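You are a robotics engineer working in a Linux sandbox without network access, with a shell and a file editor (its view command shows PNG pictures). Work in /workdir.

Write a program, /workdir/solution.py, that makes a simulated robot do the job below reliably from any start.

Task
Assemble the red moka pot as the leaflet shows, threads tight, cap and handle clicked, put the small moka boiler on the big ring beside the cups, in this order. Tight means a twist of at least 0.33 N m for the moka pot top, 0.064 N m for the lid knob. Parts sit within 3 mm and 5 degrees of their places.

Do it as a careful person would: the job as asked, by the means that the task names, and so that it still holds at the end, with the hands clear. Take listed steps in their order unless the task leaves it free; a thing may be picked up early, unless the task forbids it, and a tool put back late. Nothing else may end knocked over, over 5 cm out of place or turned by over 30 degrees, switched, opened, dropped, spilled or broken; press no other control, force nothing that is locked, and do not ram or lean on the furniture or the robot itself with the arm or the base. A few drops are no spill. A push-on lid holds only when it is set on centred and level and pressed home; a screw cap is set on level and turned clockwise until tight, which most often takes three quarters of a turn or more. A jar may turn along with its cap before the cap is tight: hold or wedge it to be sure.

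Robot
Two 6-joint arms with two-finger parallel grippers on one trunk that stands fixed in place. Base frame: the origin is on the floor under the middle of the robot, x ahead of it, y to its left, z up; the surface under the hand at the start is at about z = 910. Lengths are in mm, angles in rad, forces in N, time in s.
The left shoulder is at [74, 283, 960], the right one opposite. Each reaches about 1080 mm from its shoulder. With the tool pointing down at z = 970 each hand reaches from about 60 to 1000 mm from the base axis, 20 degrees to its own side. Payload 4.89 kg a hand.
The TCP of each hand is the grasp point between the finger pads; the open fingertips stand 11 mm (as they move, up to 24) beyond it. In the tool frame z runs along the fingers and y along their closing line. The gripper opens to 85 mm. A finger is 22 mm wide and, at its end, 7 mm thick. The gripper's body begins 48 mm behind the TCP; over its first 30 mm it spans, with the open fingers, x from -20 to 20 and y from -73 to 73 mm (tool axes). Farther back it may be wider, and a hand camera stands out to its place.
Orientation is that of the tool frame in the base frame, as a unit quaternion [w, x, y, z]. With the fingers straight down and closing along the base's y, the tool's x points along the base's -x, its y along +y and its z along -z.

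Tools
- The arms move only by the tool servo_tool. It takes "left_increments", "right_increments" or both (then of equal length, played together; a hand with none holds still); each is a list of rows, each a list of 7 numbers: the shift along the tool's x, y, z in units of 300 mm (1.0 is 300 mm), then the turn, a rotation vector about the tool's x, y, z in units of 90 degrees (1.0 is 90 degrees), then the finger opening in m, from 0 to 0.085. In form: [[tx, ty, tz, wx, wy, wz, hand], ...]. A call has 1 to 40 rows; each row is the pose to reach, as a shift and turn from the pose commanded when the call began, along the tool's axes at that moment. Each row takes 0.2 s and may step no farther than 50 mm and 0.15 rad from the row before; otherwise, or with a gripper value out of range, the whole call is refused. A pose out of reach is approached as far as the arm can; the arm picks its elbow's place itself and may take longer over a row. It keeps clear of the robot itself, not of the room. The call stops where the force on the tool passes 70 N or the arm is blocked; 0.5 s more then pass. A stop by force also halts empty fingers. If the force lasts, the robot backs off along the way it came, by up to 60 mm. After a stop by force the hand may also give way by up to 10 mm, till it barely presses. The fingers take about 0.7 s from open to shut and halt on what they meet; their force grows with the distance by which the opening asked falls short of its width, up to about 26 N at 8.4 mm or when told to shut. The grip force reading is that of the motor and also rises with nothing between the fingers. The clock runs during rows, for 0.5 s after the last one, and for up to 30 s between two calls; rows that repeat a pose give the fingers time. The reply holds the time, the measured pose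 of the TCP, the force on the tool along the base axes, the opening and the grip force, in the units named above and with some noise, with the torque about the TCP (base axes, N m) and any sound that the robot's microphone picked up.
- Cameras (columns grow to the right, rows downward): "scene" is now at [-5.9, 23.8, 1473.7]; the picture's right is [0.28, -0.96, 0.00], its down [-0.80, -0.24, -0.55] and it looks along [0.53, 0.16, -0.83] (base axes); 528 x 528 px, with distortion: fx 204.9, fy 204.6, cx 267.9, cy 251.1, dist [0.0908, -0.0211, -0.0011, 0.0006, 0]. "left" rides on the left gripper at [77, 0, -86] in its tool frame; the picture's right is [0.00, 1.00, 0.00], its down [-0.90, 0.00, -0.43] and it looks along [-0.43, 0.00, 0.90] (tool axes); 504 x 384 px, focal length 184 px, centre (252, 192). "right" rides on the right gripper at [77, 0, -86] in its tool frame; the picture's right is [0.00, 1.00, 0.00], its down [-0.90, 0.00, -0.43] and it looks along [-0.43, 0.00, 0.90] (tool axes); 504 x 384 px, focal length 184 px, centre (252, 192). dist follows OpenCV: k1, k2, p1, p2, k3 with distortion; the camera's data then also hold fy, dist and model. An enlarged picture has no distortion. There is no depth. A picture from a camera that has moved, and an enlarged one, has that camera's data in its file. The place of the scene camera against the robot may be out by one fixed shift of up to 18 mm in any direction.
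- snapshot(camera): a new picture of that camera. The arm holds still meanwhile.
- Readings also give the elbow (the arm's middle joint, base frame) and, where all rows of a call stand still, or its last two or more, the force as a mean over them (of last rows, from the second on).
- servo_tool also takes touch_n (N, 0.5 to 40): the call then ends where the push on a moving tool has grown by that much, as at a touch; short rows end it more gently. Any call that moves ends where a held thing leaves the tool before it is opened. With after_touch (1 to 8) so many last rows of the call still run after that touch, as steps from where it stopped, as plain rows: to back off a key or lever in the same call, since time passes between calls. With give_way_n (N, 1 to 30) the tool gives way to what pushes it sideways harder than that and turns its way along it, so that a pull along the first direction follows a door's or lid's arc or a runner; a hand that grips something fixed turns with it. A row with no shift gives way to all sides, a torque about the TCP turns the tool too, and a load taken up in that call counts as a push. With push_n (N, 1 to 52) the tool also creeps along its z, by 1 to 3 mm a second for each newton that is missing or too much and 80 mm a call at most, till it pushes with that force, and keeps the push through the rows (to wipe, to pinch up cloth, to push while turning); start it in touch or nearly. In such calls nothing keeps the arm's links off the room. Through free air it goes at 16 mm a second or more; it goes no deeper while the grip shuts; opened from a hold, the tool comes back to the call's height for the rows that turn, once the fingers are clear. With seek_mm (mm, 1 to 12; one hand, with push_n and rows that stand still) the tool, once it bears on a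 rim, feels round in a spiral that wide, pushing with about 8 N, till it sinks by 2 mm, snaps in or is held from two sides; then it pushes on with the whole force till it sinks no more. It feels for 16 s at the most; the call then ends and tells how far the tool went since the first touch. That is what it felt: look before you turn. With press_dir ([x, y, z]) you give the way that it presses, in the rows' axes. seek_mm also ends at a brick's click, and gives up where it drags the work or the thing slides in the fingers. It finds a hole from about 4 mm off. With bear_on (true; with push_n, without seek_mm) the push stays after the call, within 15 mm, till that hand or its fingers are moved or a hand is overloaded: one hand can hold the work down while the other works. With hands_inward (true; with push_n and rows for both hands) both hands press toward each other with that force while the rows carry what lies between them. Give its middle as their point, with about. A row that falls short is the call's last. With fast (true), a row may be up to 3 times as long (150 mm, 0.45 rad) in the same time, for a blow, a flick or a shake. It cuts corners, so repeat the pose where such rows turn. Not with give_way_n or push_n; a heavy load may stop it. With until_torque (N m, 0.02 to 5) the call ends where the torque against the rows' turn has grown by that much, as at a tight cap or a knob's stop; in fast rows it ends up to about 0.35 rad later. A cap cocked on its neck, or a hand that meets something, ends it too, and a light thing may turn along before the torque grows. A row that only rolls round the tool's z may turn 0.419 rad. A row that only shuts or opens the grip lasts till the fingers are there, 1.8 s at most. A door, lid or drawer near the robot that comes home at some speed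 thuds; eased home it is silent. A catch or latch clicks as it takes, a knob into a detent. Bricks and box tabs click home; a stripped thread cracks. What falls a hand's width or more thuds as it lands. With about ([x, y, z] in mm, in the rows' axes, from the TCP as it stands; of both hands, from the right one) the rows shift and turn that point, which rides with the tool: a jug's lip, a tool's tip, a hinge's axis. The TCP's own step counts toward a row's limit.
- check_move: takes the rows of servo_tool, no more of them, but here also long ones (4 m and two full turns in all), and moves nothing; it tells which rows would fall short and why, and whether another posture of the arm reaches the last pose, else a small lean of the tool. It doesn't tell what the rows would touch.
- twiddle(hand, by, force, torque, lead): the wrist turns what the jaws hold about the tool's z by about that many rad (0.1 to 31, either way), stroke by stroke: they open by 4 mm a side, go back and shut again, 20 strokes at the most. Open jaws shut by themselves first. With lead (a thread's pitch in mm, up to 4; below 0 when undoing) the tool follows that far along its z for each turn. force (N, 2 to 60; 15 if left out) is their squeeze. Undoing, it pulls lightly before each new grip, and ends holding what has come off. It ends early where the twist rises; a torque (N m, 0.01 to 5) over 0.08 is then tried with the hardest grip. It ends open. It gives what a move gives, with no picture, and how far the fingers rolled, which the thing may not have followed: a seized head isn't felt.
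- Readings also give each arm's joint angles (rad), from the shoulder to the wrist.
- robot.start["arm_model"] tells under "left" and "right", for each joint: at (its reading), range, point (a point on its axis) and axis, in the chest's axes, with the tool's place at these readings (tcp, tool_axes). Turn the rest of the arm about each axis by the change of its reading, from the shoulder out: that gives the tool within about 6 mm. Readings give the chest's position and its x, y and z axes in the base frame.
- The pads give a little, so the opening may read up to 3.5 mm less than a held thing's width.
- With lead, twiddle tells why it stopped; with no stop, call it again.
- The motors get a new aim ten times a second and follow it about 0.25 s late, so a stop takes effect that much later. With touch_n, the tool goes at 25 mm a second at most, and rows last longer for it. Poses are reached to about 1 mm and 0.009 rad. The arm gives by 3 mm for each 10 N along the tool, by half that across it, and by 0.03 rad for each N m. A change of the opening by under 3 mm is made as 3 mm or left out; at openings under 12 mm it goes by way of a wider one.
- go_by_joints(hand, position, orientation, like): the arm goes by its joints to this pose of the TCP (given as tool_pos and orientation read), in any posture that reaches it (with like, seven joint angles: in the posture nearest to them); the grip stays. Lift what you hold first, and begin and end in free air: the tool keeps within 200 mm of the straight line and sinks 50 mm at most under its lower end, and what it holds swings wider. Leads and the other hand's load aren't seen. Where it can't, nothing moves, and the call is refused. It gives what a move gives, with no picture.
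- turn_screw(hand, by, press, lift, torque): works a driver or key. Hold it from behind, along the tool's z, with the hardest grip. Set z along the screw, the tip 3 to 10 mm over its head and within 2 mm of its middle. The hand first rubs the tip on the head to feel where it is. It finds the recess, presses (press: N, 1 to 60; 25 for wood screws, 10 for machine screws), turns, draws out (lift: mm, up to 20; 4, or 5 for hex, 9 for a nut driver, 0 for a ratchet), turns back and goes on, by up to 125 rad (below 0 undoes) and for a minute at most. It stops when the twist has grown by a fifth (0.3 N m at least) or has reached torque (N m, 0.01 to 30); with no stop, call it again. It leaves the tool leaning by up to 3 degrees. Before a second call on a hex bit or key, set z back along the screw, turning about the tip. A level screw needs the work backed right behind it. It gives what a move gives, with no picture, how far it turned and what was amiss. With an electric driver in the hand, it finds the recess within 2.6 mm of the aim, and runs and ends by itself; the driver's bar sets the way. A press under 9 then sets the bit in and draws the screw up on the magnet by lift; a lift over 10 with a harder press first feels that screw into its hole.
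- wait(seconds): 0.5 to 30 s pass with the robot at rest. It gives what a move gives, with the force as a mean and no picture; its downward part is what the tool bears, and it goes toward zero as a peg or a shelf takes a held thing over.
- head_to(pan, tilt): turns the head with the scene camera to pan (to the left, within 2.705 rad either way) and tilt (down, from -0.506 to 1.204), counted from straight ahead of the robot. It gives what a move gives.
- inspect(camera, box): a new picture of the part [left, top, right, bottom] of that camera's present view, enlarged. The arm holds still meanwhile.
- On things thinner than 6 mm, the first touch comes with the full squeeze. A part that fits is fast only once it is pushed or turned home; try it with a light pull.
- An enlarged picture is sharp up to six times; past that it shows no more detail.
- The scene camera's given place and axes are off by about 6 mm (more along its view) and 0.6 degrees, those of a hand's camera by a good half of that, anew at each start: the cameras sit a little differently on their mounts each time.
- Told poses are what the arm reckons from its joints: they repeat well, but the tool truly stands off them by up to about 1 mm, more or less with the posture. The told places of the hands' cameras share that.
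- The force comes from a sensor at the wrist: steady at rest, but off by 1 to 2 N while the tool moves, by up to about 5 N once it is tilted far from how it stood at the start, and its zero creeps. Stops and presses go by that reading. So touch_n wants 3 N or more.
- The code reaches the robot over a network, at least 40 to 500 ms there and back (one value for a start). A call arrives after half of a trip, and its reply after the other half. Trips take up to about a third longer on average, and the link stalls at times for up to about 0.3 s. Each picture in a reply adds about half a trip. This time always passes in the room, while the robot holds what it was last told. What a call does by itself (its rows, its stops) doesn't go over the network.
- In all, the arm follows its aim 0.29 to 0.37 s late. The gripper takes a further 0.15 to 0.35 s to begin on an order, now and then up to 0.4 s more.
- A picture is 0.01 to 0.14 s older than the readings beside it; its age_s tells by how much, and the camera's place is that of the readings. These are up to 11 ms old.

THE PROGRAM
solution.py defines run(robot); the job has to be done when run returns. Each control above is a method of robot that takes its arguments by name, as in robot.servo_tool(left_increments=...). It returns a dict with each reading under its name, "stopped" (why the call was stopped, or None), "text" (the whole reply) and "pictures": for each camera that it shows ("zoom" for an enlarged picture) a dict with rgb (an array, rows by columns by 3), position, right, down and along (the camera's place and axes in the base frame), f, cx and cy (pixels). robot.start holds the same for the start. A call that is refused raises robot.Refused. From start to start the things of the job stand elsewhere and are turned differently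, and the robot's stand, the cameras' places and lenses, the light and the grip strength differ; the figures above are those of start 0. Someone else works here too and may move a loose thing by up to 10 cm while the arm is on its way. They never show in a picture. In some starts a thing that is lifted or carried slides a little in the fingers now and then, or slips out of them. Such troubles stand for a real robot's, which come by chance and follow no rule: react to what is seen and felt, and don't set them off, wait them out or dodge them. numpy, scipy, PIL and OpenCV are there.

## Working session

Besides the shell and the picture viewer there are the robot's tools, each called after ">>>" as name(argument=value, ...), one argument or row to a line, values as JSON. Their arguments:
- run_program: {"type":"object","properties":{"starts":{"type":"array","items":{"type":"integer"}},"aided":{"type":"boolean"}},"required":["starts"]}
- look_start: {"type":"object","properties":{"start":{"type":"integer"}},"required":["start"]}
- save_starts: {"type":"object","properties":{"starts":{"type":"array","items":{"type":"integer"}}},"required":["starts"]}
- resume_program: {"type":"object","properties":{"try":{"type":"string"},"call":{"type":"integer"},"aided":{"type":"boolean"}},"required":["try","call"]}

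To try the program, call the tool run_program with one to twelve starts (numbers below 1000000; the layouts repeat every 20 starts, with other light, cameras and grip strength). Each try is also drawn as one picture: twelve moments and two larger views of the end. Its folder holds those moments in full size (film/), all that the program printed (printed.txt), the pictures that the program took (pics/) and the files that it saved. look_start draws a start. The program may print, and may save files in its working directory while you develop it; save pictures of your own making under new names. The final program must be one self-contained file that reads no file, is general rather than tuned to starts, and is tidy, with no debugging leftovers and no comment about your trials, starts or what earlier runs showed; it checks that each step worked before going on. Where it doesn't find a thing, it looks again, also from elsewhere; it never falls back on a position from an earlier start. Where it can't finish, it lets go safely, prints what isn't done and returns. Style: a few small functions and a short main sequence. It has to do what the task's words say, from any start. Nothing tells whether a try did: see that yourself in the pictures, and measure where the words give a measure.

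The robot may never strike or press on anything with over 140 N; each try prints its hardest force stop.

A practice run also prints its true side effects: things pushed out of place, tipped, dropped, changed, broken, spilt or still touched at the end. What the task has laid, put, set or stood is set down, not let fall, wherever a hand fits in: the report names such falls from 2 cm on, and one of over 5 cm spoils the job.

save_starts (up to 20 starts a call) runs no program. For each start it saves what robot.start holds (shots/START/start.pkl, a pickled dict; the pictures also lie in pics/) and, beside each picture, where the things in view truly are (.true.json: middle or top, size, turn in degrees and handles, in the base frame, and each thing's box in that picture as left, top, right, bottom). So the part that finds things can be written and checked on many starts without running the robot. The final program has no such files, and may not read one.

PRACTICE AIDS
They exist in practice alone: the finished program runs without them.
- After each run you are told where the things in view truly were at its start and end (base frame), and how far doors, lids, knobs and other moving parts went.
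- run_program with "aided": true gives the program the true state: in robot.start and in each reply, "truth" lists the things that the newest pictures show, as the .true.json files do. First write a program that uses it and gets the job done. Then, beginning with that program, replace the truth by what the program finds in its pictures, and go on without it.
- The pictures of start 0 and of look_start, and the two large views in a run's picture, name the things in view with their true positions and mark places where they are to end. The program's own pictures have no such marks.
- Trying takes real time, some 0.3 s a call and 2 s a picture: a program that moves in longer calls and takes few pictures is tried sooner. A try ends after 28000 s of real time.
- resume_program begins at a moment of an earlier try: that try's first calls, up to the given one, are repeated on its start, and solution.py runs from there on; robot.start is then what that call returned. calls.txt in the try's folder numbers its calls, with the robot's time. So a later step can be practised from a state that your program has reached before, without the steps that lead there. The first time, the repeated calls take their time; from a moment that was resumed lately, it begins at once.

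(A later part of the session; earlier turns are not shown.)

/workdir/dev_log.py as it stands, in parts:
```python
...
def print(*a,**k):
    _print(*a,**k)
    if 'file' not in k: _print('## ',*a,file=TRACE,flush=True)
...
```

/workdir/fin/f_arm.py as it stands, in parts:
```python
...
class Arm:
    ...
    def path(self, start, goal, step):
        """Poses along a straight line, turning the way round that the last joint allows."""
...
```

```bash
cd /workdir; echo "--5"; sed -n 30,50p runs/037_start5/trace.txt | cut -c1-220; echo "--6"; awk '/> put_in .* funnel/{f=1} f{print} /> look_for/{if(f) exit}' runs/037_start6/trace.txt | cut -c1-230; echo "--8"; awk '/> put_in .* cap/{f=1} f{print} /not home/{if(f) exit}' runs/037_start8/trace.txt | cut -c1-230
```

```text
--5
29 46.5 l 2  [329.8, 600.3, 1299.6] F [0.7, 0.1, 0.0] T [0.0, 0.1, -0.01] g 85.3 0.1 J6 -1.014 the right upper arm leant on something, up to 14 N | stops so far: 1
30 47.6 r 2  [323.7, -651.6, 1279.0] F [-0.3, 0.2, 0.9] T [-0.02, -0.01, 0.01] g 85.3 0.1 J6 -1.119 the right upper arm leant on something, up to 14 N | stops so far: 1
31 50.0 r 8  [390.4, -381.7, 1280.6] F [-0.6, -0.1, 0.6] T [0.01, -0.08, -0.01] g 85.3 0.0 J6 -0.302 the right upper arm leant on something, up to 23 N | stops so far: 1
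32 inspect right 12
33 51.8 r 5  [531.4, -401.8, 1280.5] F [0.0, 0.1, 0.6] T [-0.03, 0.03, 0.0] g 85.3 0.1 J6 -0.251 stops so far: 1
34 inspect right 13
35 53.7 r 5  [440.9, -251.6, 1241.0] F [0.2, -0.1, 0.6] T [0.0, 0.05, 0.01] g 85.3 0.1 J6 0.089 stops so far: 1
36 inspect right 14
37 57.0 r 12  [490.7, -81.2, 1231.3] F [0.4, -0.1, 0.1] T [0.02, 0.05, 0.0] g 85.3 0.0 J6 -1.079 stops so far: 1
38 inspect right 15
39 59.3 r 7  [510.9, 69.6, 1101.0] F [0.2, -0.4, 0.8] T [0.06, 0.03, 0.0] g 85.3 0.0 J6 -1.58 stops so far: 1
40 inspect right 16
41 63.6 r 17  [450.9, 68.3, 1151.5] F [0.0, -0.2, 0.2] T [0.02, 0.02, 0.03] g 85.3 0.1 J6 0.745 stops so far: 1
42 inspect right 17
43 65.8 r 7  [550.9, 48.3, 1151.2] F [0.1, 0.1, -0.1] T [0.01, 0.04, -0.01] g 85.3 0.0 J6 0.468 stops so far: 1
44 inspect right 18
45 69.1 r 12  [490.6, -30.9, 1230.6] F [0.4, 0.1, 0.2] T [-0.01, 0.09, -0.02] g 85.3 0.0 J6 2.002 stops so far: 1
46 inspect right 19
47 72.4 r 12  [650.7, -80.8, 1230.6] F [0.4, -0.2, 0.4] T [0.01, 0.08, 0.01] g 85.3 0.1 J6 0.323 stops so far: 1
48 inspect right 20
49 74.3 r 4  [735.6, -40.8, 1251.0] F [-0.1, -0.7, 0.9] T [0.08, 0.03, 0.06] g 85.3 0.0 J6 0.356 stops so far: 1
--6
  # > put_in left funnel real 231 cpu 96
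64 inspect left 27
  # check_hold funnel 0.60 at [562.5 313.5 933.1] d [-0.4  0.4  0.5] rot [-0.1 -0.2  0.1] tilt 0.4 yaw -0 true [562.0, 314.0] foot 932.0 tilt 0 yaw 90.0
  # check_hold funnel 0.60 at [562.5 313.5 933. ] d [-0.4  0.4  0.5] rot [-0.2 -0.2  0.1] tilt 0.4 yaw -0 true [562.0, 314.0] foot 932.0 tilt 0 yaw 90.0
65 135.9 l 3  [561.7, 313.1, 1061.8] F [0.1, 0.2, 0.2] T [-0.02, 0.02, 0.01] g 54.4 30.9 J6 -0.054 
66 137.8 l 5  [554.4, 173.9, 1068.2] F [0.2, 0.7, -0.1] T [-0.11, 0.04, 0.01] g 54.4 30.5 J6 0.215 
67 inspect left 28
68 140.2 l 6  [550.5, -22.4, 1113.6] F [-0.1, 0.5, 0.0] T [-0.08, 0.0, 0.02] g 54.4 30.7 J6 0.529 
69 inspect left 29
  # locate boiler 0.63 at [499.7  84.4 910.3] d [-1.1 -0.7  0.5] rot [ 0.3 -0.2  0. ] tilt 0.4 yaw 0 true [498.0, 85.0] foot 910.0 tilt 0 yaw -84.0
  # seat_of boiler 0.61 at [499.4  84.6 910.3] d [-0.3  0.2  0. ] rot [0. 0. 0.] tilt 0.0 yaw 0 true [498.0, 85.0] foot 910.0 tilt 0 yaw -84.0
70 142.3 l 4  [500.2, 84.8, 1079.3] F [0.1, 0.1, 0.3] T [-0.02, 0.01, 0.01] g 44.5 0.0 J6 0.405 stopped in row 4 (left hand): the held thing left the tool; the commanded pose is now the measured one
##  it slipped out of the fingers; trying again
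71 143.9 l 4  [499.8, 85.1, 1124.1] F [0.1, 0.1, -0.2] T [-0.03, 0.02, 0.01] g 44.5 0.1 J6 0.405 
  # > install funnel real 241 cpu 97
  # > take funnel  left real 241 cpu 97
72 146.4 l 7  [485.1, -8.7, 1123.2] F [0.3, 0.6, -0.1] T [-0.1, 0.06, 0.04] g 66.4 0.2 J6 -0.225 
73 inspect left 30
74 148.7 l 5  [594.4, 100.6, 1122.3] F [-0.2, 0.5, 0.1] T [-0.06, -0.03, 0.02] g 66.4 0.0 J6 -0.469 
75 inspect left 31
  # locate funnel 0.02 at [ 501.3   96.8 1009.1] d [ 1.3 12.2 -0.9] rot [17.8 -6.6 -0.4] tilt 18.6 yaw -1 true [500.0, 79.0] foot 934.0 tilt 27 yaw 87.0
  # locate funnel 0.10 at [ 512.3  102.9 1008.1] d [12.3 18.4 -1.9] rot [ -4.8 -11.3   0.3] tilt 12.6 yaw 1 true [500.0, 79.0] foot 934.0 tilt 27 yaw 87.0
  # > look_for funnel left real 247 cpu 97
--8
  # > put_in left cap real 649 cpu 119
344 inspect left 83
  # check_hold cap 0.55 at [402.4  -5.  924.4] d [-0.2  0.5  0.3] rot [-0.4 -0.  -0.1] tilt 0.6 yaw 0 true [403.0, -5.0] foot 925.0 tilt 0 yaw 17.0
  # check_hold cap 0.55 at [402.4  -5.  924.3] d [-0.2  0.5  0.3] rot [-0.4 -0.  -0.2] tilt 0.6 yaw 0 true [403.0, -5.0] foot 925.0 tilt 0 yaw 17.0
345 610.7 l 3  [402.9, -5.1, 1032.5] F [-0.1, 0.1, -0.5] T [-0.03, -0.03, -0.02] g 19.2 32.6 J6 2.735 
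346 612.3 l 3  [408.9, -10.5, 1098.6] F [0.8, 0.2, -0.5] T [-0.04, 0.08, -0.01] g 19.2 32.7 J6 2.731 
347 inspect left 84
348 614.8 l 5  [543.7, 65.0, 1099.1] F [-0.2, -0.8, -0.2] T [0.09, -0.06, -0.02] g 19.2 32.3 J6 2.492 
349 inspect left 85
  # locate pot 0.48 at [504.5 -21.5 909.3] d [1.  0.3 0.3] rot [-0.  -0.5 -0. ] tilt 0.1 yaw 180 true [506.0, -20.0] foot 910.0 tilt 0 yaw 144.0
  # locate pot 0.48 at [504.4 -21.5 909.3] d [-0.  0.  0.] rot [0.  0.  0.9] tilt 0.1 yaw -180 true [506.0, -20.0] foot 910.0 tilt 0 yaw 144.0
  # seat_of top 0.51 at [504.3 -21.6 956.3] d [-0.1 -0.1  0. ] rot [-0.   0.  -0.9] tilt 0.0 yaw 180 true [500.0, -22.0] foot 956.5 tilt 0 yaw -180.0
350 618.1 l 4  [504.6, -22.3, 1091.6] F [-0.2, 0.0, 0.1] T [-0.01, -0.05, -0.01] g 19.2 33.0 J6 2.651 
351 inspect left 86
  # check_hold cap 0.65 at [ 504.2  -21.9 1058.6] d [-0.3 -0.1  0.2] rot [-0.1 -0.1  0.1] tilt 0.2 yaw -0 true [504.0, -22.0] foot 1059.0 tilt 0 yaw 17.0
  # check_hold cap 0.64 at [ 504.2  -21.9 1058.6] d [-0.3 -0.1  0.3] rot [-0.1 -0.1  0. ] tilt 0.2 yaw -0 true [504.0, -22.0] foot 1059.0 tilt 0 yaw 17.0
352 620.4 l 2  [504.5, -21.9, 1076.1] F [0.1, 0.1, -0.3] T [-0.03, -0.01, 0.0] g 19.2 32.7 J6 2.651 
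353 622.2 l 4 touch_n=4 [504.8, -22.2, 1060.8] F [0.0, 0.2, 0.5] T [-0.04, -0.01, 0.0] g 19.2 32.8 J6 2.651 
354 623.3 l 1 touch_n=4 [504.7, -22.1, 1060.2] F [0.1, 0.1, 0.6] T [-0.02, -0.01, 0.0] g 19.2 32.6 J6 2.651 
355 624.7 l 2  [504.7, -22.1, 1060.1] F [0.1, 0.1, 0.9] T [-0.01, -0.01, 0.0] g 19.2 32.7 J6 2.651 
356 627.6 l 10 touch_n=4 [504.5, -22.1, 1045.8] F [0.5, 0.0, 1.3] T [0.02, 0.04, -0.02] g 19.2 32.4 J6 2.651 stopped in row 10 (left hand): the force on the tool changed by as much as was asked; the commanded pose now lies on the 
  # release cap foot [ 504.1  -21.7 1012.8] tilt 0.2
357 629.3 l 1  [504.5, -22.1, 1045.8] F [0.4, 0.0, 0.6] T [0.0, 0.03, -0.01] g 26.0 0.1 J6 2.651 heard: snap
358 630.9 l 3  [504.8, -22.3, 1067.4] F [0.5, 0.0, -0.2] T [0.0, 0.05, -0.02] g 26.0 0.1 J6 2.651 
  # > sits cap left  real 670 cpu 120
359 632.3 l 2  [504.3, -22.1, 1082.2] F [0.4, 0.1, -0.2] T [-0.03, 0.03, -0.02] g 26.0 0.0 J6 2.651 
360 634.2 l 4  [408.8, -9.6, 1109.5] F [0.5, -0.7, 0.1] T [0.09, 0.04, 0.0] g 26.0 0.1 J6 2.726 
361 inspect left 87
362 636.9 l 5  [544.9, 65.5, 1110.1] F [0.1, -0.1, -0.4] T [-0.01, 0.02, -0.04] g 26.0 0.1 J6 2.489 
363 inspect left 88
  # sits cap 0.66 at [ 504.5  -22.  1013.3] d [ 0.  -0.5  1. ] rot [ 0.2  0.2 -0. ] tilt 0.2 yaw -180 true [504.0, -22.0] foot 1014.0 tilt 0 yaw 17.0
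  # > click left cap    real 674 cpu 120
364 639.5 l 4  [503.6, -22.3, 1092.3] F [-0.2, -0.1, 0.3] T [0.01, -0.04, -0.02] g 0.0 30.8 J6 2.651 
365 640.9 l 2  [504.8, -21.8, 1077.8] F [0.1, -0.5, 1.0] T [0.07, -0.02, 0.01] g 0.0 31.1 J6 2.649 
366 642.4 l 2  [504.6, -21.7, 1061.4] F [0.1, -0.4, 0.8] T [0.03, -0.02, 0.0] g 0.0 31.0 J6 2.649 
367 644.5 l 7 touch_n=4 [504.6, -21.7, 1053.2] F [0.8, 0.3, 1.7] T [-0.06, 0.12, 0.0] g 0.0 28.9 J6 2.649 stopped in row 6 (left hand): the force on the tool changed by as much as was asked; the commanded pose now lies on the row'
368 645.9 l 2  [504.6, -21.8, 1082.8] F [0.1, 0.4, -0.1] T [-0.09, 0.0, -0.02] g 0.0 31.0 J6 2.649 
  # > sits cap left real 681 cpu 120
369 647.9 l 4  [409.4, -10.4, 1110.8] F [0.0, 0.5, -0.2] T [-0.08, -0.02, -0.02] g 0.0 30.6 J6 2.728 
370 inspect left 89
371 650.6 l 5  [544.6, 65.5, 1110.1] F [-0.1, 0.2, -0.1] T [-0.06, -0.04, -0.02] g 0.0 30.9 J6 2.489 
372 inspect left 90
  # sits cap 0.67 at [ 504.5  -22.1 1013.5] d [ 0.  -0.6  2.2] rot [0.2 0.1 0. ] tilt 0.2 yaw -180 true [504.0, -22.0] foot 1014.0 tilt 0 yaw 17.0
##  the cap is not home; trying again
```

View /workdir/runs/037_start7/film.png

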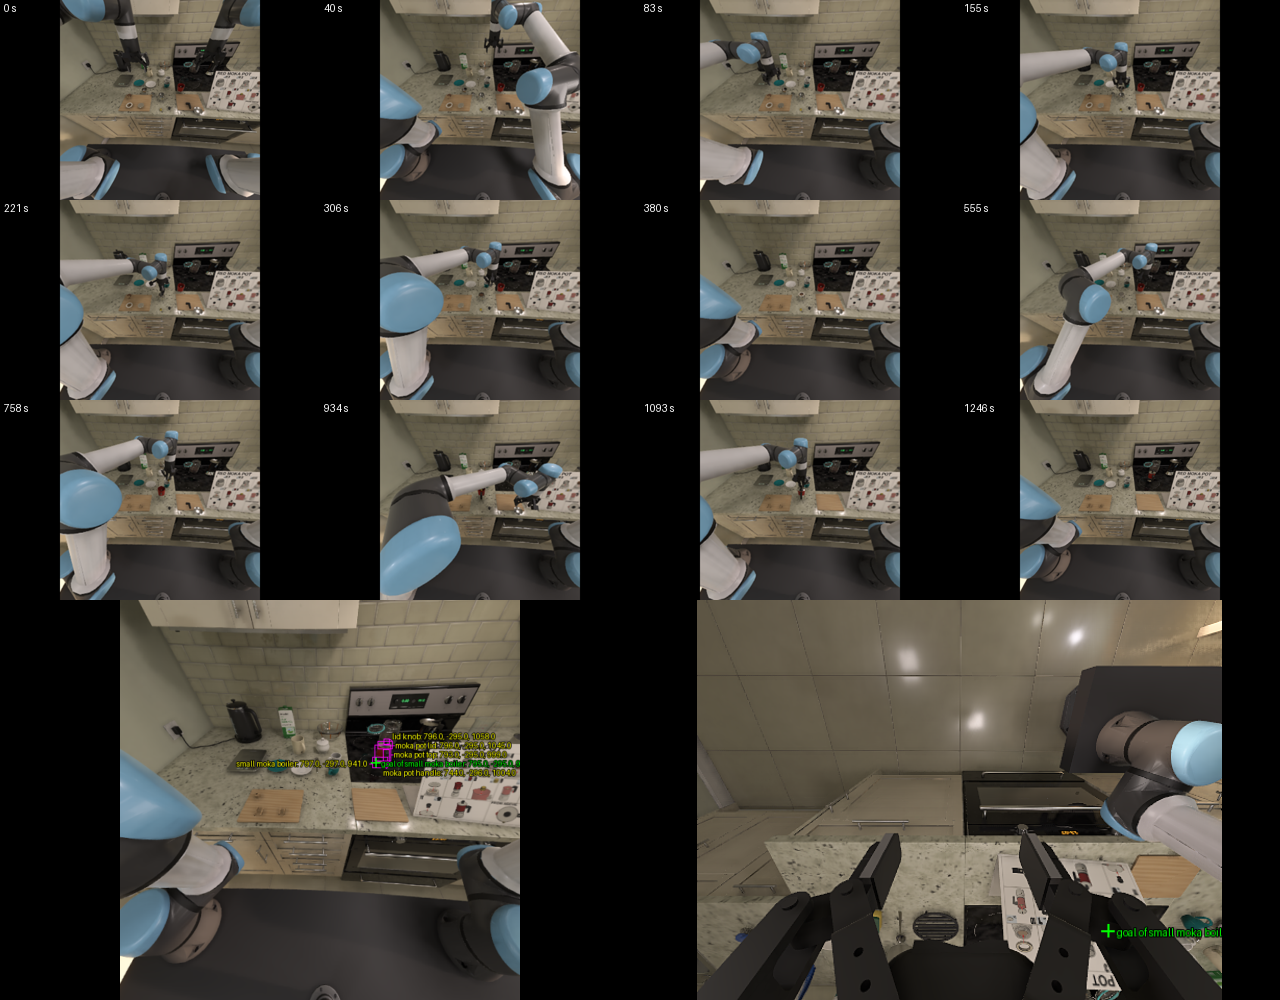

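```bash
cd /workdir && awk '/> put_in .* cap/{f=1} f{print} /> install lid/{if(f) exit}' runs/037_start7/trace.txt | grep -v "inspect" | cut -c1-200 | sed -n '14,200p'
```

```text
414 765.4 l 4 touch_n=4 [525.9, 27.5, 1061.0] F [0.3, 0.7, -0.6] T [-0.09, 0.07, 0.0] g 19.1 30.1 J6 0.747 
415 766.6 l 1 touch_n=4 [525.9, 27.5, 1061.2] F [0.2, 0.6, -0.8] T [-0.08, 0.06, -0.01] g 19.1 30.1 J6 0.747 
416 768.1 l 2  [526.9, 27.6, 1060.1] F [0.2, 0.2, -1.0] T [-0.02, 0.05, -0.01] g 19.1 29.9 J6 0.745 
417 771.0 l 10 touch_n=4 [526.5, 27.3, 1046.4] F [0.3, 0.6, -0.3] T [-0.07, 0.06, 0.01] g 19.1 29.9 J6 0.747 stopped in row 10 (left hand): the force on the tool changed by as much as was asked; the c
  # release cap foot [ 526.4   27.3 1013.5] tilt 0.1
418 773.0 l 1  [526.5, 27.3, 1046.4] F [0.4, 0.7, -0.6] T [-0.1, 0.07, 0.0] g 26.1 0.0 J6 0.747 
419 774.7 l 3  [526.2, 27.6, 1067.2] F [0.2, 0.3, -1.1] T [-0.04, 0.05, -0.01] g 26.1 0.0 J6 0.747 
  # > sits cap left  real 844 cpu 182
420 776.2 l 2  [526.2, 27.4, 1082.8] F [0.4, 0.7, -1.1] T [-0.09, 0.07, -0.03] g 26.1 0.0 J6 0.747 
421 778.1 l 4  [560.0, 117.9, 1110.8] F [0.3, 0.4, -1.2] T [-0.06, 0.04, -0.01] g 26.1 0.1 J6 0.579 
423 780.9 l 5  [600.5, -32.9, 1110.7] F [0.2, 0.8, -1.3] T [-0.1, 0.05, -0.02] g 26.1 0.1 J6 0.775 
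  # sits cap 0.64 at [ 526.4   27.4 1013.8] d [ 0.2 -0.1  1. ] rot [ 0.  -0.4 -0. ] tilt 0.4 yaw -179 true [526.0, 27.0] foot 1014.0 tilt 0 yaw -40.0
  # > click left cap    real 851 cpu 183
425 783.6 l 4  [527.2, 27.8, 1093.1] F [0.3, 0.2, -1.0] T [-0.01, 0.06, -0.01] g 0.0 30.0 J6 0.744 
426 785.1 l 2  [526.0, 27.6, 1078.2] F [0.1, 0.4, -1.0] T [-0.03, 0.04, 0.0] g 0.0 29.8 J6 0.745 
427 786.5 l 2  [526.3, 27.6, 1061.2] F [0.2, 0.7, -0.9] T [-0.08, 0.04, 0.0] g 0.0 29.7 J6 0.745 
428 788.7 l 7 touch_n=4 [526.6, 27.7, 1053.5] F [0.3, 0.3, -0.1] T [-0.01, 0.04, -0.01] g 0.0 29.1 J6 0.745 stopped in row 6 (left hand): the force on the tool changed by as much as was asked; the com
429 790.6 l 4 push_n=12 [526.6, 27.6, 1052.2] F [-0.5, 1.3, 10.4] T [0.02, 0.18, -0.01] g 0.0 29.5 J6 0.745 heard: snap
430 792.0 l 2  [526.6, 27.6, 1052.3] F [0.1, 1.0, 4.0] T [-0.04, 0.12, -0.01] g 0.0 28.9 J6 0.745 
431 793.4 l 2  [526.6, 27.6, 1052.3] F [0.5, 0.7, -0.6] T [-0.07, 0.1, -0.01] g 0.0 28.9 J6 0.745 
432 795.0 l 2  [526.5, 27.8, 1082.2] F [0.2, 0.3, -1.4] T [-0.03, 0.05, -0.02] g 0.0 29.7 J6 0.745 
  # > sits cap left real 867 cpu 183
433 796.8 l 4  [560.1, 116.9, 1111.2] F [0.3, 0.1, -0.8] T [-0.02, 0.06, -0.02] g 0.0 30.1 J6 0.581 
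435 799.5 l 5  [600.5, -32.6, 1111.1] F [-0.1, 0.2, -1.3] T [-0.03, 0.02, -0.02] g 0.0 30.5 J6 0.773 
  # sits cap 0.65 at [ 526.4   27.4 1012.4] d [ 0.2 -0.   0.6] rot [ 0.  -0.2  0. ] tilt 0.2 yaw -179 true [526.0, 27.0] foot 1012.0 tilt 0 yaw -40.0
  # > install handle real 873 cpu 183
  # > take handle  right real 873 cpu 183
437 805.1 l 17  [329.4, 599.9, 1299.3] F [0.8, 0.7, -0.9] T [-0.09, 0.13, -0.01] g 0.0 29.9 J6 -1.021 
438 810.1 r 19  [448.3, -290.2, 1043.7] F [0.1, 0.3, -0.6] T [-0.05, 0.02, 0.03] g 25.4 0.0 J6 -0.01 
440 812.9 r 6  [509.8, -111.3, 1019.5] F [0.6, -0.3, -0.5] T [0.02, 0.07, 0.01] g 25.4 0.1 J6 0.314 
  # locate handle 0.58 at [ 451.9 -199.5  925.3] d [ 0.3 -0.1 -0.4] rot [ 0.6 -1.4 -0.4] tilt 89.5 yaw -89 true [437.0, -211.0] foot 896.5 tilt 90 yaw -90.0
442 815.7 r 4  [434.3, -220.3, 1021.3] F [-0.2, 0.6, -0.6] T [-0.11, -0.04, 0.04] g 25.4 0.1 J6 0.147 
443 817.2 r 2  [434.1, -221.3, 991.4] F [0.7, 0.0, -0.1] T [0.0, 0.1, 0.01] g 25.4 0.1 J6 0.145 
  # locate handle 0.48 at [ 452.  -199.5  925.3] d [ 0.  0. -0.] rot [-0.2 -0.1 -0.1] tilt 89.4 yaw -89 true [437.0, -211.0] foot 896.5 tilt 90 yaw -90.0
445 819.6 r 2  [432.4, -220.4, 984.0] F [0.5, -0.1, -0.3] T [0.03, 0.06, 0.04] g 25.4 0.1 J6 0.154 
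446 822.1 r 7 touch_n=4 [427.2, -220.7, 950.2] F [0.3, 0.1, -0.1] T [-0.03, 0.01, 0.02] g 25.4 0.1 J6 0.155 
447 823.9 r 4 touch_n=4 [425.6, -220.5, 943.4] F [-0.5, -0.6, 2.3] T [0.08, 0.02, 0.01] g 25.4 0.0 J6 0.155 
448 825.5 r 1  [425.7, -220.4, 943.7] F [0.1, 1.6, 2.8] T [0.11, 0.03, 0.05] g 12.5 33.7 J6 0.152 
449 827.4 r 4  [425.2, -221.3, 957.0] F [-0.1, 0.3, -0.4] T [-0.04, -0.01, 0.01] g 12.5 34.5 J6 0.154 
  # > hand_over right real 897 cpu 184
  # check_hold handle 0.59 at [ 450.9 -198.1  940.2] d [ 0.8  1.8 -1.8] rot [-1.  -0.6 -1.1] tilt 89.0 yaw -88 true [437.0, -211.0] foot 909.5 tilt 90 yaw -90.0
  # check_hold handle 0.43 at [ 457.5 -198.5  935.1] d [-6.5  1.5  2.2] rot [-1.1 13.  -1.7] tilt 102.6 yaw -88 true [437.0, -211.0] foot 909.5 tilt 90 yaw -90.0
451 829.7 r 3  [425.3, -221.2, 1017.3] F [-0.5, -0.1, -0.8] T [0.0, -0.09, 0.0] g 12.5 34.0 J6 0.154 
452 833.5 r 14  [473.1, -68.7, 1067.6] F [0.8, -1.2, 0.4] T [0.05, 0.06, 0.05] g 12.5 33.7 J6 -1.412 
  # check_hold handle 0.55 at [ 451.8  -40.5 1078.3] d [ 1.  -1.8  0.6] rot [1.5 1.4 0.5] tilt 35.5 yaw -0 true [463.0, -48.0] foot 1037.5 tilt 35 yaw 0.0
  # check_hold handle 0.58 at [ 451.5  -31.3 1081.2] d [-7.6 -1.5  5. ] rot [ 0.8 14.6  0.5] tilt 48.6 yaw 0 true [463.0, -48.0] foot 1037.5 tilt 35 yaw 0.0
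454 841.2 l 29  [455.8, 50.5, 1205.7] F [-0.8, 0.1, -1.5] T [-0.13, -0.1, 0.05] g 30.0 0.1 J6 -2.873 
455 842.8 l 3  [407.7, 40.6, 1138.5] F [-0.9, -0.4, -1.4] T [-0.06, -0.13, 0.07] g 30.0 0.1 J6 -2.81 
457 845.1 l 3  [446.9, -17.1, 1179.7] F [-1.3, 0.0, -1.2] T [-0.1, -0.16, 0.09] g 30.0 0.1 J6 -2.698 
459 847.4 l 3  [458.0, -4.3, 1128.2] F [-1.0, -0.6, -1.5] T [-0.05, -0.13, 0.06] g 30.0 0.1 J6 -2.737 
  # hand_over handle 0.43 at [ 452.4  -38.6 1079.1] d [0.6 1.9 0.9] rot [0.  0.7 0.6] tilt 35.5 yaw 0 true [463.0, -47.0] foot 1037.5 tilt 35 yaw 0.0
461 849.9 l 2  [459.0, -10.5, 1119.2] F [-1.3, -0.1, -1.6] T [-0.12, -0.16, 0.11] g 30.0 0.1 J6 -2.712 
462 851.6 l 3 touch_n=4 [459.3, -18.6, 1107.2] F [-1.1, -0.2, -1.4] T [-0.09, -0.14, 0.08] g 30.0 0.0 J6 -2.695 
463 853.4 l 4 touch_n=4 [458.4, -23.2, 1101.3] F [-1.4, -0.1, -1.4] T [-0.11, -0.17, 0.1] g 30.0 0.1 J6 -2.684 
464 855.2 l 1  [458.3, -23.2, 1101.3] F [-1.3, 0.0, -1.6] T [-0.3, -0.15, 0.03] g 16.0 39.1 J6 -2.674 
465 856.9 r 1  [473.2, -68.4, 1067.7] F [1.2, -1.4, 0.4] T [0.09, 0.13, 0.07] g 25.4 0.1 J6 -1.417 
466 859.2 r 6  [473.3, -132.0, 1131.7] F [0.9, -0.8, 0.6] T [0.02, 0.12, 0.03] g 25.4 0.0 J6 -1.632 
  # > put_in left handle real 929 cpu 185
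467 864.5 r 21  [61.4, -901.1, 1301.0] F [-0.1, -1.0, -0.1] T [0.11, -0.01, 0.02] g 25.4 0.0 J6 -1.852 
  # check_hold handle 0.54 at [ 451.   -39.  1077.2] d [-1.4 -1.1  1.8] rot [-0.1 -0.3  0.6] tilt 35.5 yaw -0 true [463.0, -47.0] foot 1037.5 tilt 35 yaw 0.0
  # check_hold handle 0.54 at [ 451.   -39.  1077.2] d [-1.4 -1.1  1.8] rot [-0.1 -0.3  0.6] tilt 35.5 yaw -0 true [463.0, -47.0] foot 1037.5 tilt 35 yaw 0.0
469 872.4 l 30  [566.5, -48.1, 1103.6] F [0.4, 0.4, -1.6] T [-0.06, 0.07, -0.01] g 16.0 38.6 J6 0.588 
471 874.5 l 2  [565.8, -47.7, 1133.0] F [0.6, 0.9, -2.0] T [-0.11, 0.1, -0.01] g 16.0 39.0 J6 0.588 
472 876.5 l 5  [560.6, 107.1, 1133.3] F [0.5, 0.2, -1.4] T [-0.03, 0.09, 0.0] g 16.0 39.5 J6 0.367 
473 878.0 l 2  [560.3, 107.0, 1103.8] F [0.7, 0.7, -1.3] T [-0.09, 0.12, 0.0] g 16.0 39.3 J6 0.368 
  # locate pot 0.48 at [526.5  27.7 909.9] d [0.3 0.2 0.1] rot [ 0.1 -0.1  0. ] tilt 0.1 yaw -179 true [526.0, 25.0] foot 910.0 tilt 0 yaw -3.0
  # locate pot 0.48 at [526.5  27.7 909.9] d [ 0. -0.  0.] rot [-0.  -0.  -0.2] tilt 0.1 yaw -179 true [526.0, 25.0] foot 910.0 tilt 0 yaw -3.0
  # seat_of top 0.52 at [526.3  27.6 956.9] d [-0.2 -0.1  0. ] rot [ 0.   0.  -0.8] tilt 0.0 yaw -180 true [522.0, 27.0] foot 956.5 tilt 0 yaw -180.0
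475 881.6 l 2  [560.3, 106.9, 1136.6] F [0.2, 0.3, -1.7] T [-0.04, 0.05, -0.03] g 16.0 39.1 J6 0.368 
476 883.5 l 4  [478.5, 28.4, 1136.4] F [0.9, 0.6, -1.7] T [-0.08, 0.15, -0.01] g 16.0 39.0 J6 0.529 
477 885.0 l 2  [478.5, 28.2, 1091.6] F [0.2, 0.6, -1.6] T [-0.07, 0.04, -0.01] g 16.0 37.9 J6 0.529 
  # check_hold handle 0.51 at [ 485.2   28.9 1063.8] d [ 0.8  1.8 -1. ] rot [ 0.1 -0.8 -1. ] tilt 0.9 yaw -179 true [474.0, 28.0] foot 1020.5 tilt 0 yaw -179.0
  # check_hold handle 0.51 at [ 485.1   28.9 1063.8] d [ 0.8  1.8 -1. ] rot [ 0.1 -0.8 -1. ] tilt 0.9 yaw -179 true [474.0, 28.0] foot 1020.5 tilt 0 yaw -179.0
479 887.3 l 2  [479.4, 26.7, 1075.5] F [0.3, 0.9, -1.4] T [-0.12, 0.07, -0.01] g 16.0 38.7 J6 0.517 
480 889.2 l 4 touch_n=4 [479.6, 26.6, 1059.7] F [0.6, 0.7, -1.4] T [-0.09, 0.12, 0.0] g 16.0 38.6 J6 0.517 
481 890.4 l 1 touch_n=4 [479.5, 26.7, 1059.8] F [0.4, 0.7, -1.5] T [-0.11, 0.08, 0.0] g 16.0 38.9 J6 0.517 
482 891.9 l 2  [479.5, 26.7, 1059.8] F [0.4, 1.0, -1.5] T [-0.13, 0.09, 0.0] g 16.0 39.0 J6 0.517 
483 894.9 l 10 touch_n=4 [479.3, 26.6, 1044.9] F [0.5, 0.6, -0.7] T [-0.07, 0.08, 0.0] g 16.0 39.1 J6 0.517 stopped in row 10 (left hand): the force on the tool changed by as much as was asked; the co
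  # release handle foot [ 485.5   27.3 1017. ] tilt 0.1
484 896.9 l 1  [479.3, 26.6, 1044.9] F [0.4, 0.5, -1.2] T [-0.07, 0.08, 0.0] g 23.0 0.0 J6 0.517 
485 898.7 l 3  [479.8, 26.7, 1071.4] F [0.8, 0.8, -1.7] T [-0.11, 0.14, -0.02] g 23.8 0.1 J6 0.517 
  # > sits handle left  real 976 cpu 187
486 900.2 l 2  [479.7, 26.8, 1086.2] F [0.5, 0.9, -1.9] T [-0.11, 0.1, -0.03] g 23.8 0.1 J6 0.517 
487 902.0 l 4  [540.5, -50.7, 1114.9] F [0.8, 0.7, -1.5] T [-0.08, 0.14, 0.0] g 23.0 0.1 J6 0.579 
489 904.8 l 5  [540.5, 104.8, 1114.1] F [0.8, 0.6, -1.5] T [-0.09, 0.11, -0.02] g 23.0 0.0 J6 0.351 
  # sits handle 0.44 at [ 485.2   26.9 1017.3] d [-0.8  0.   0.3] rot [-0.  1. -1.] tilt 1.0 yaw -180 true [474.0, 27.0] foot 973.5 tilt 0 yaw -180.0
  # > click left handle    real 983 cpu 187
491 907.7 l 4  [478.6, 26.4, 1096.1] F [0.6, 0.7, -1.5] T [-0.07, 0.1, -0.01] g 0.0 27.7 J6 0.525 
492 909.2 l 2  [478.8, 26.9, 1081.0] F [0.3, 0.8, -1.0] T [-0.09, 0.07, -0.01] g 0.0 28.0 J6 0.524 
493 910.7 l 2  [478.8, 27.0, 1064.0] F [0.0, 0.5, -1.4] T [-0.05, 0.02, 0.0] g 0.0 27.1 J6 0.513 
494 912.8 l 7 touch_n=4 [478.8, 27.0, 1056.6] F [0.3, 1.0, -0.4] T [-0.11, 0.08, -0.01] g 0.0 28.1 J6 0.515 stopped in row 6 (left hand): the force on the tool changed by as much as was asked; the com
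495 914.8 l 4 push_n=8 [478.7, 26.8, 1056.4] F [-0.7, 1.4, 7.7] T [-0.05, 0.08, 0.0] g 0.0 28.8 J6 0.515 
496 916.7 l 4 push_n=12 [478.7, 26.7, 1056.3] F [-1.2, 1.7, 11.4] T [-0.03, 0.12, 0.0] g 0.0 29.1 J6 0.517 
497 918.5 l 4 push_n=16 [478.7, 26.6, 1056.2] F [-2.0, 2.4, 15.5] T [-0.09, 0.09, 0.02] g 0.0 29.0 J6 0.517 
498 920.4 l 4 push_n=20 [478.2, 27.1, 1055.3] F [-2.0, 0.8, 18.0] T [-0.02, 0.16, 0.01] g 0.0 29.0 J6 0.515 heard: snap
499 922.0 l 3  [478.5, 27.0, 1055.4] F [0.2, 1.0, 2.9] T [-0.05, 0.06, 0.01] g 0.0 29.1 J6 0.515 
500 923.4 l 2  [478.7, 27.0, 1083.1] F [0.2, 0.5, -1.9] T [-0.06, 0.04, -0.02] g 0.0 28.2 J6 0.515 
  # > sits handle left real 1017 cpu 187
501 925.4 l 4  [541.2, 104.8, 1114.5] F [0.1, 0.2, -1.1] T [-0.03, 0.01, -0.02] g 0.0 28.0 J6 0.34 
503 928.2 l 5  [541.1, -50.6, 1114.8] F [0.3, 1.0, -1.6] T [-0.13, 0.06, -0.02] g 0.0 27.4 J6 0.571 
  # sits handle 0.41 at [ 485.4   27.  1015.9] d [-0.6  0.1 -0.3] rot [ 0.3  0.1 -0.3] tilt 0.3 yaw -179 true [474.0, 27.0] foot 972.5 tilt 0 yaw -180.0
  # > install lid real 1022 cpu 188
```

```bash
cd /workdir && sed -n 20,30p runs/037_start5/trace.txt | cut -c1-330; grep -c leant runs/03[57]*/trace.txt; python3 - <<'E'
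import sys; sys.path.insert(0,'/workdir')
import glob
print(sorted(glob.glob('/workdir/runs/037_start5/film/*')))
E
```

```text
20 30.0 r 12  [679.8, -100.3, 1230.2] F [-0.1, -0.7, 0.1] T [0.09, 0.02, -0.01] g 85.3 0.0 J6 0.283 
21 inspect right 8
22 31.7 r 4  [765.3, -59.8, 1249.6] F [0.4, -0.4, 0.8] T [0.06, 0.08, 0.04] g 85.3 0.0 J6 0.319 
23 inspect right 9
24 33.9 r 6  [779.7, -250.3, 1250.2] F [0.3, 0.6, -0.2] T [-0.11, 0.04, -0.01] g 85.3 0.0 J6 0.054 
25 inspect right 10
26 35.6 r 4  [699.9, -300.0, 1250.3] F [0.1, -0.2, 0.9] T [0.03, 0.05, 0.01] g 85.3 0.0 J6 -0.021 
27 inspect right 11
28 45.4 r 21  [324.0, -651.2, 1279.8] F [-0.4, 0.3, 0.5] T [-0.03, -0.02, -0.01] g 85.3 0.0 J6 -1.117 the right upper arm leant on something, up to 59 N | stops so far: 1 | stopped in row 14 (right hand): the arm was blocked; the commanded pose is now 
##  stopped in row 14 (right hand): the arm was blocked; the commanded pose is now the measured one; trying again
29 46.5 l 2  [329.8, 600.3, 1299.6] F [0.7, 0.1, 0.0] T [0.0, 0.1, -0.01] g 85.3 0.1 J6 -1.014 the right upper arm leant on something, up to 14 N | stops so far: 1
runs/035_start0/trace.txt:0
runs/035_start1/trace.txt:0
runs/035_start2/trace.txt:0
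runs/035_start3/trace.txt:0
runs/037_start5/trace.txt:11
runs/037_start6/trace.txt:0
runs/037_start7/trace.txt:0
runs/037_start8/trace.txt:0
['/workdir/runs/037_start5/film/00_0s.png', '/workdir/runs/037_start5/film/01_11s.png', '/workdir/runs/037_start5/film/02_17s.png', '/workdir/runs/037_start5/film/03_30s.png', '/workdir/runs/037_start5/film/04_45s.png', '/workdir/runs/037_start5/film/05_57s.png', '/workdir/runs/037_start5/film/06_64s.png', '/workdir/runs/037_start5/film/07_74s.png', '/workdir/runs/037_start5/film/08_95s.png', '/workdir/runs/037_start5/film/09_109s.png', '/workdir/runs/037_start5/film/10_118s.png', '/workdir/runs/037_start5/film/11_136s.png']
```

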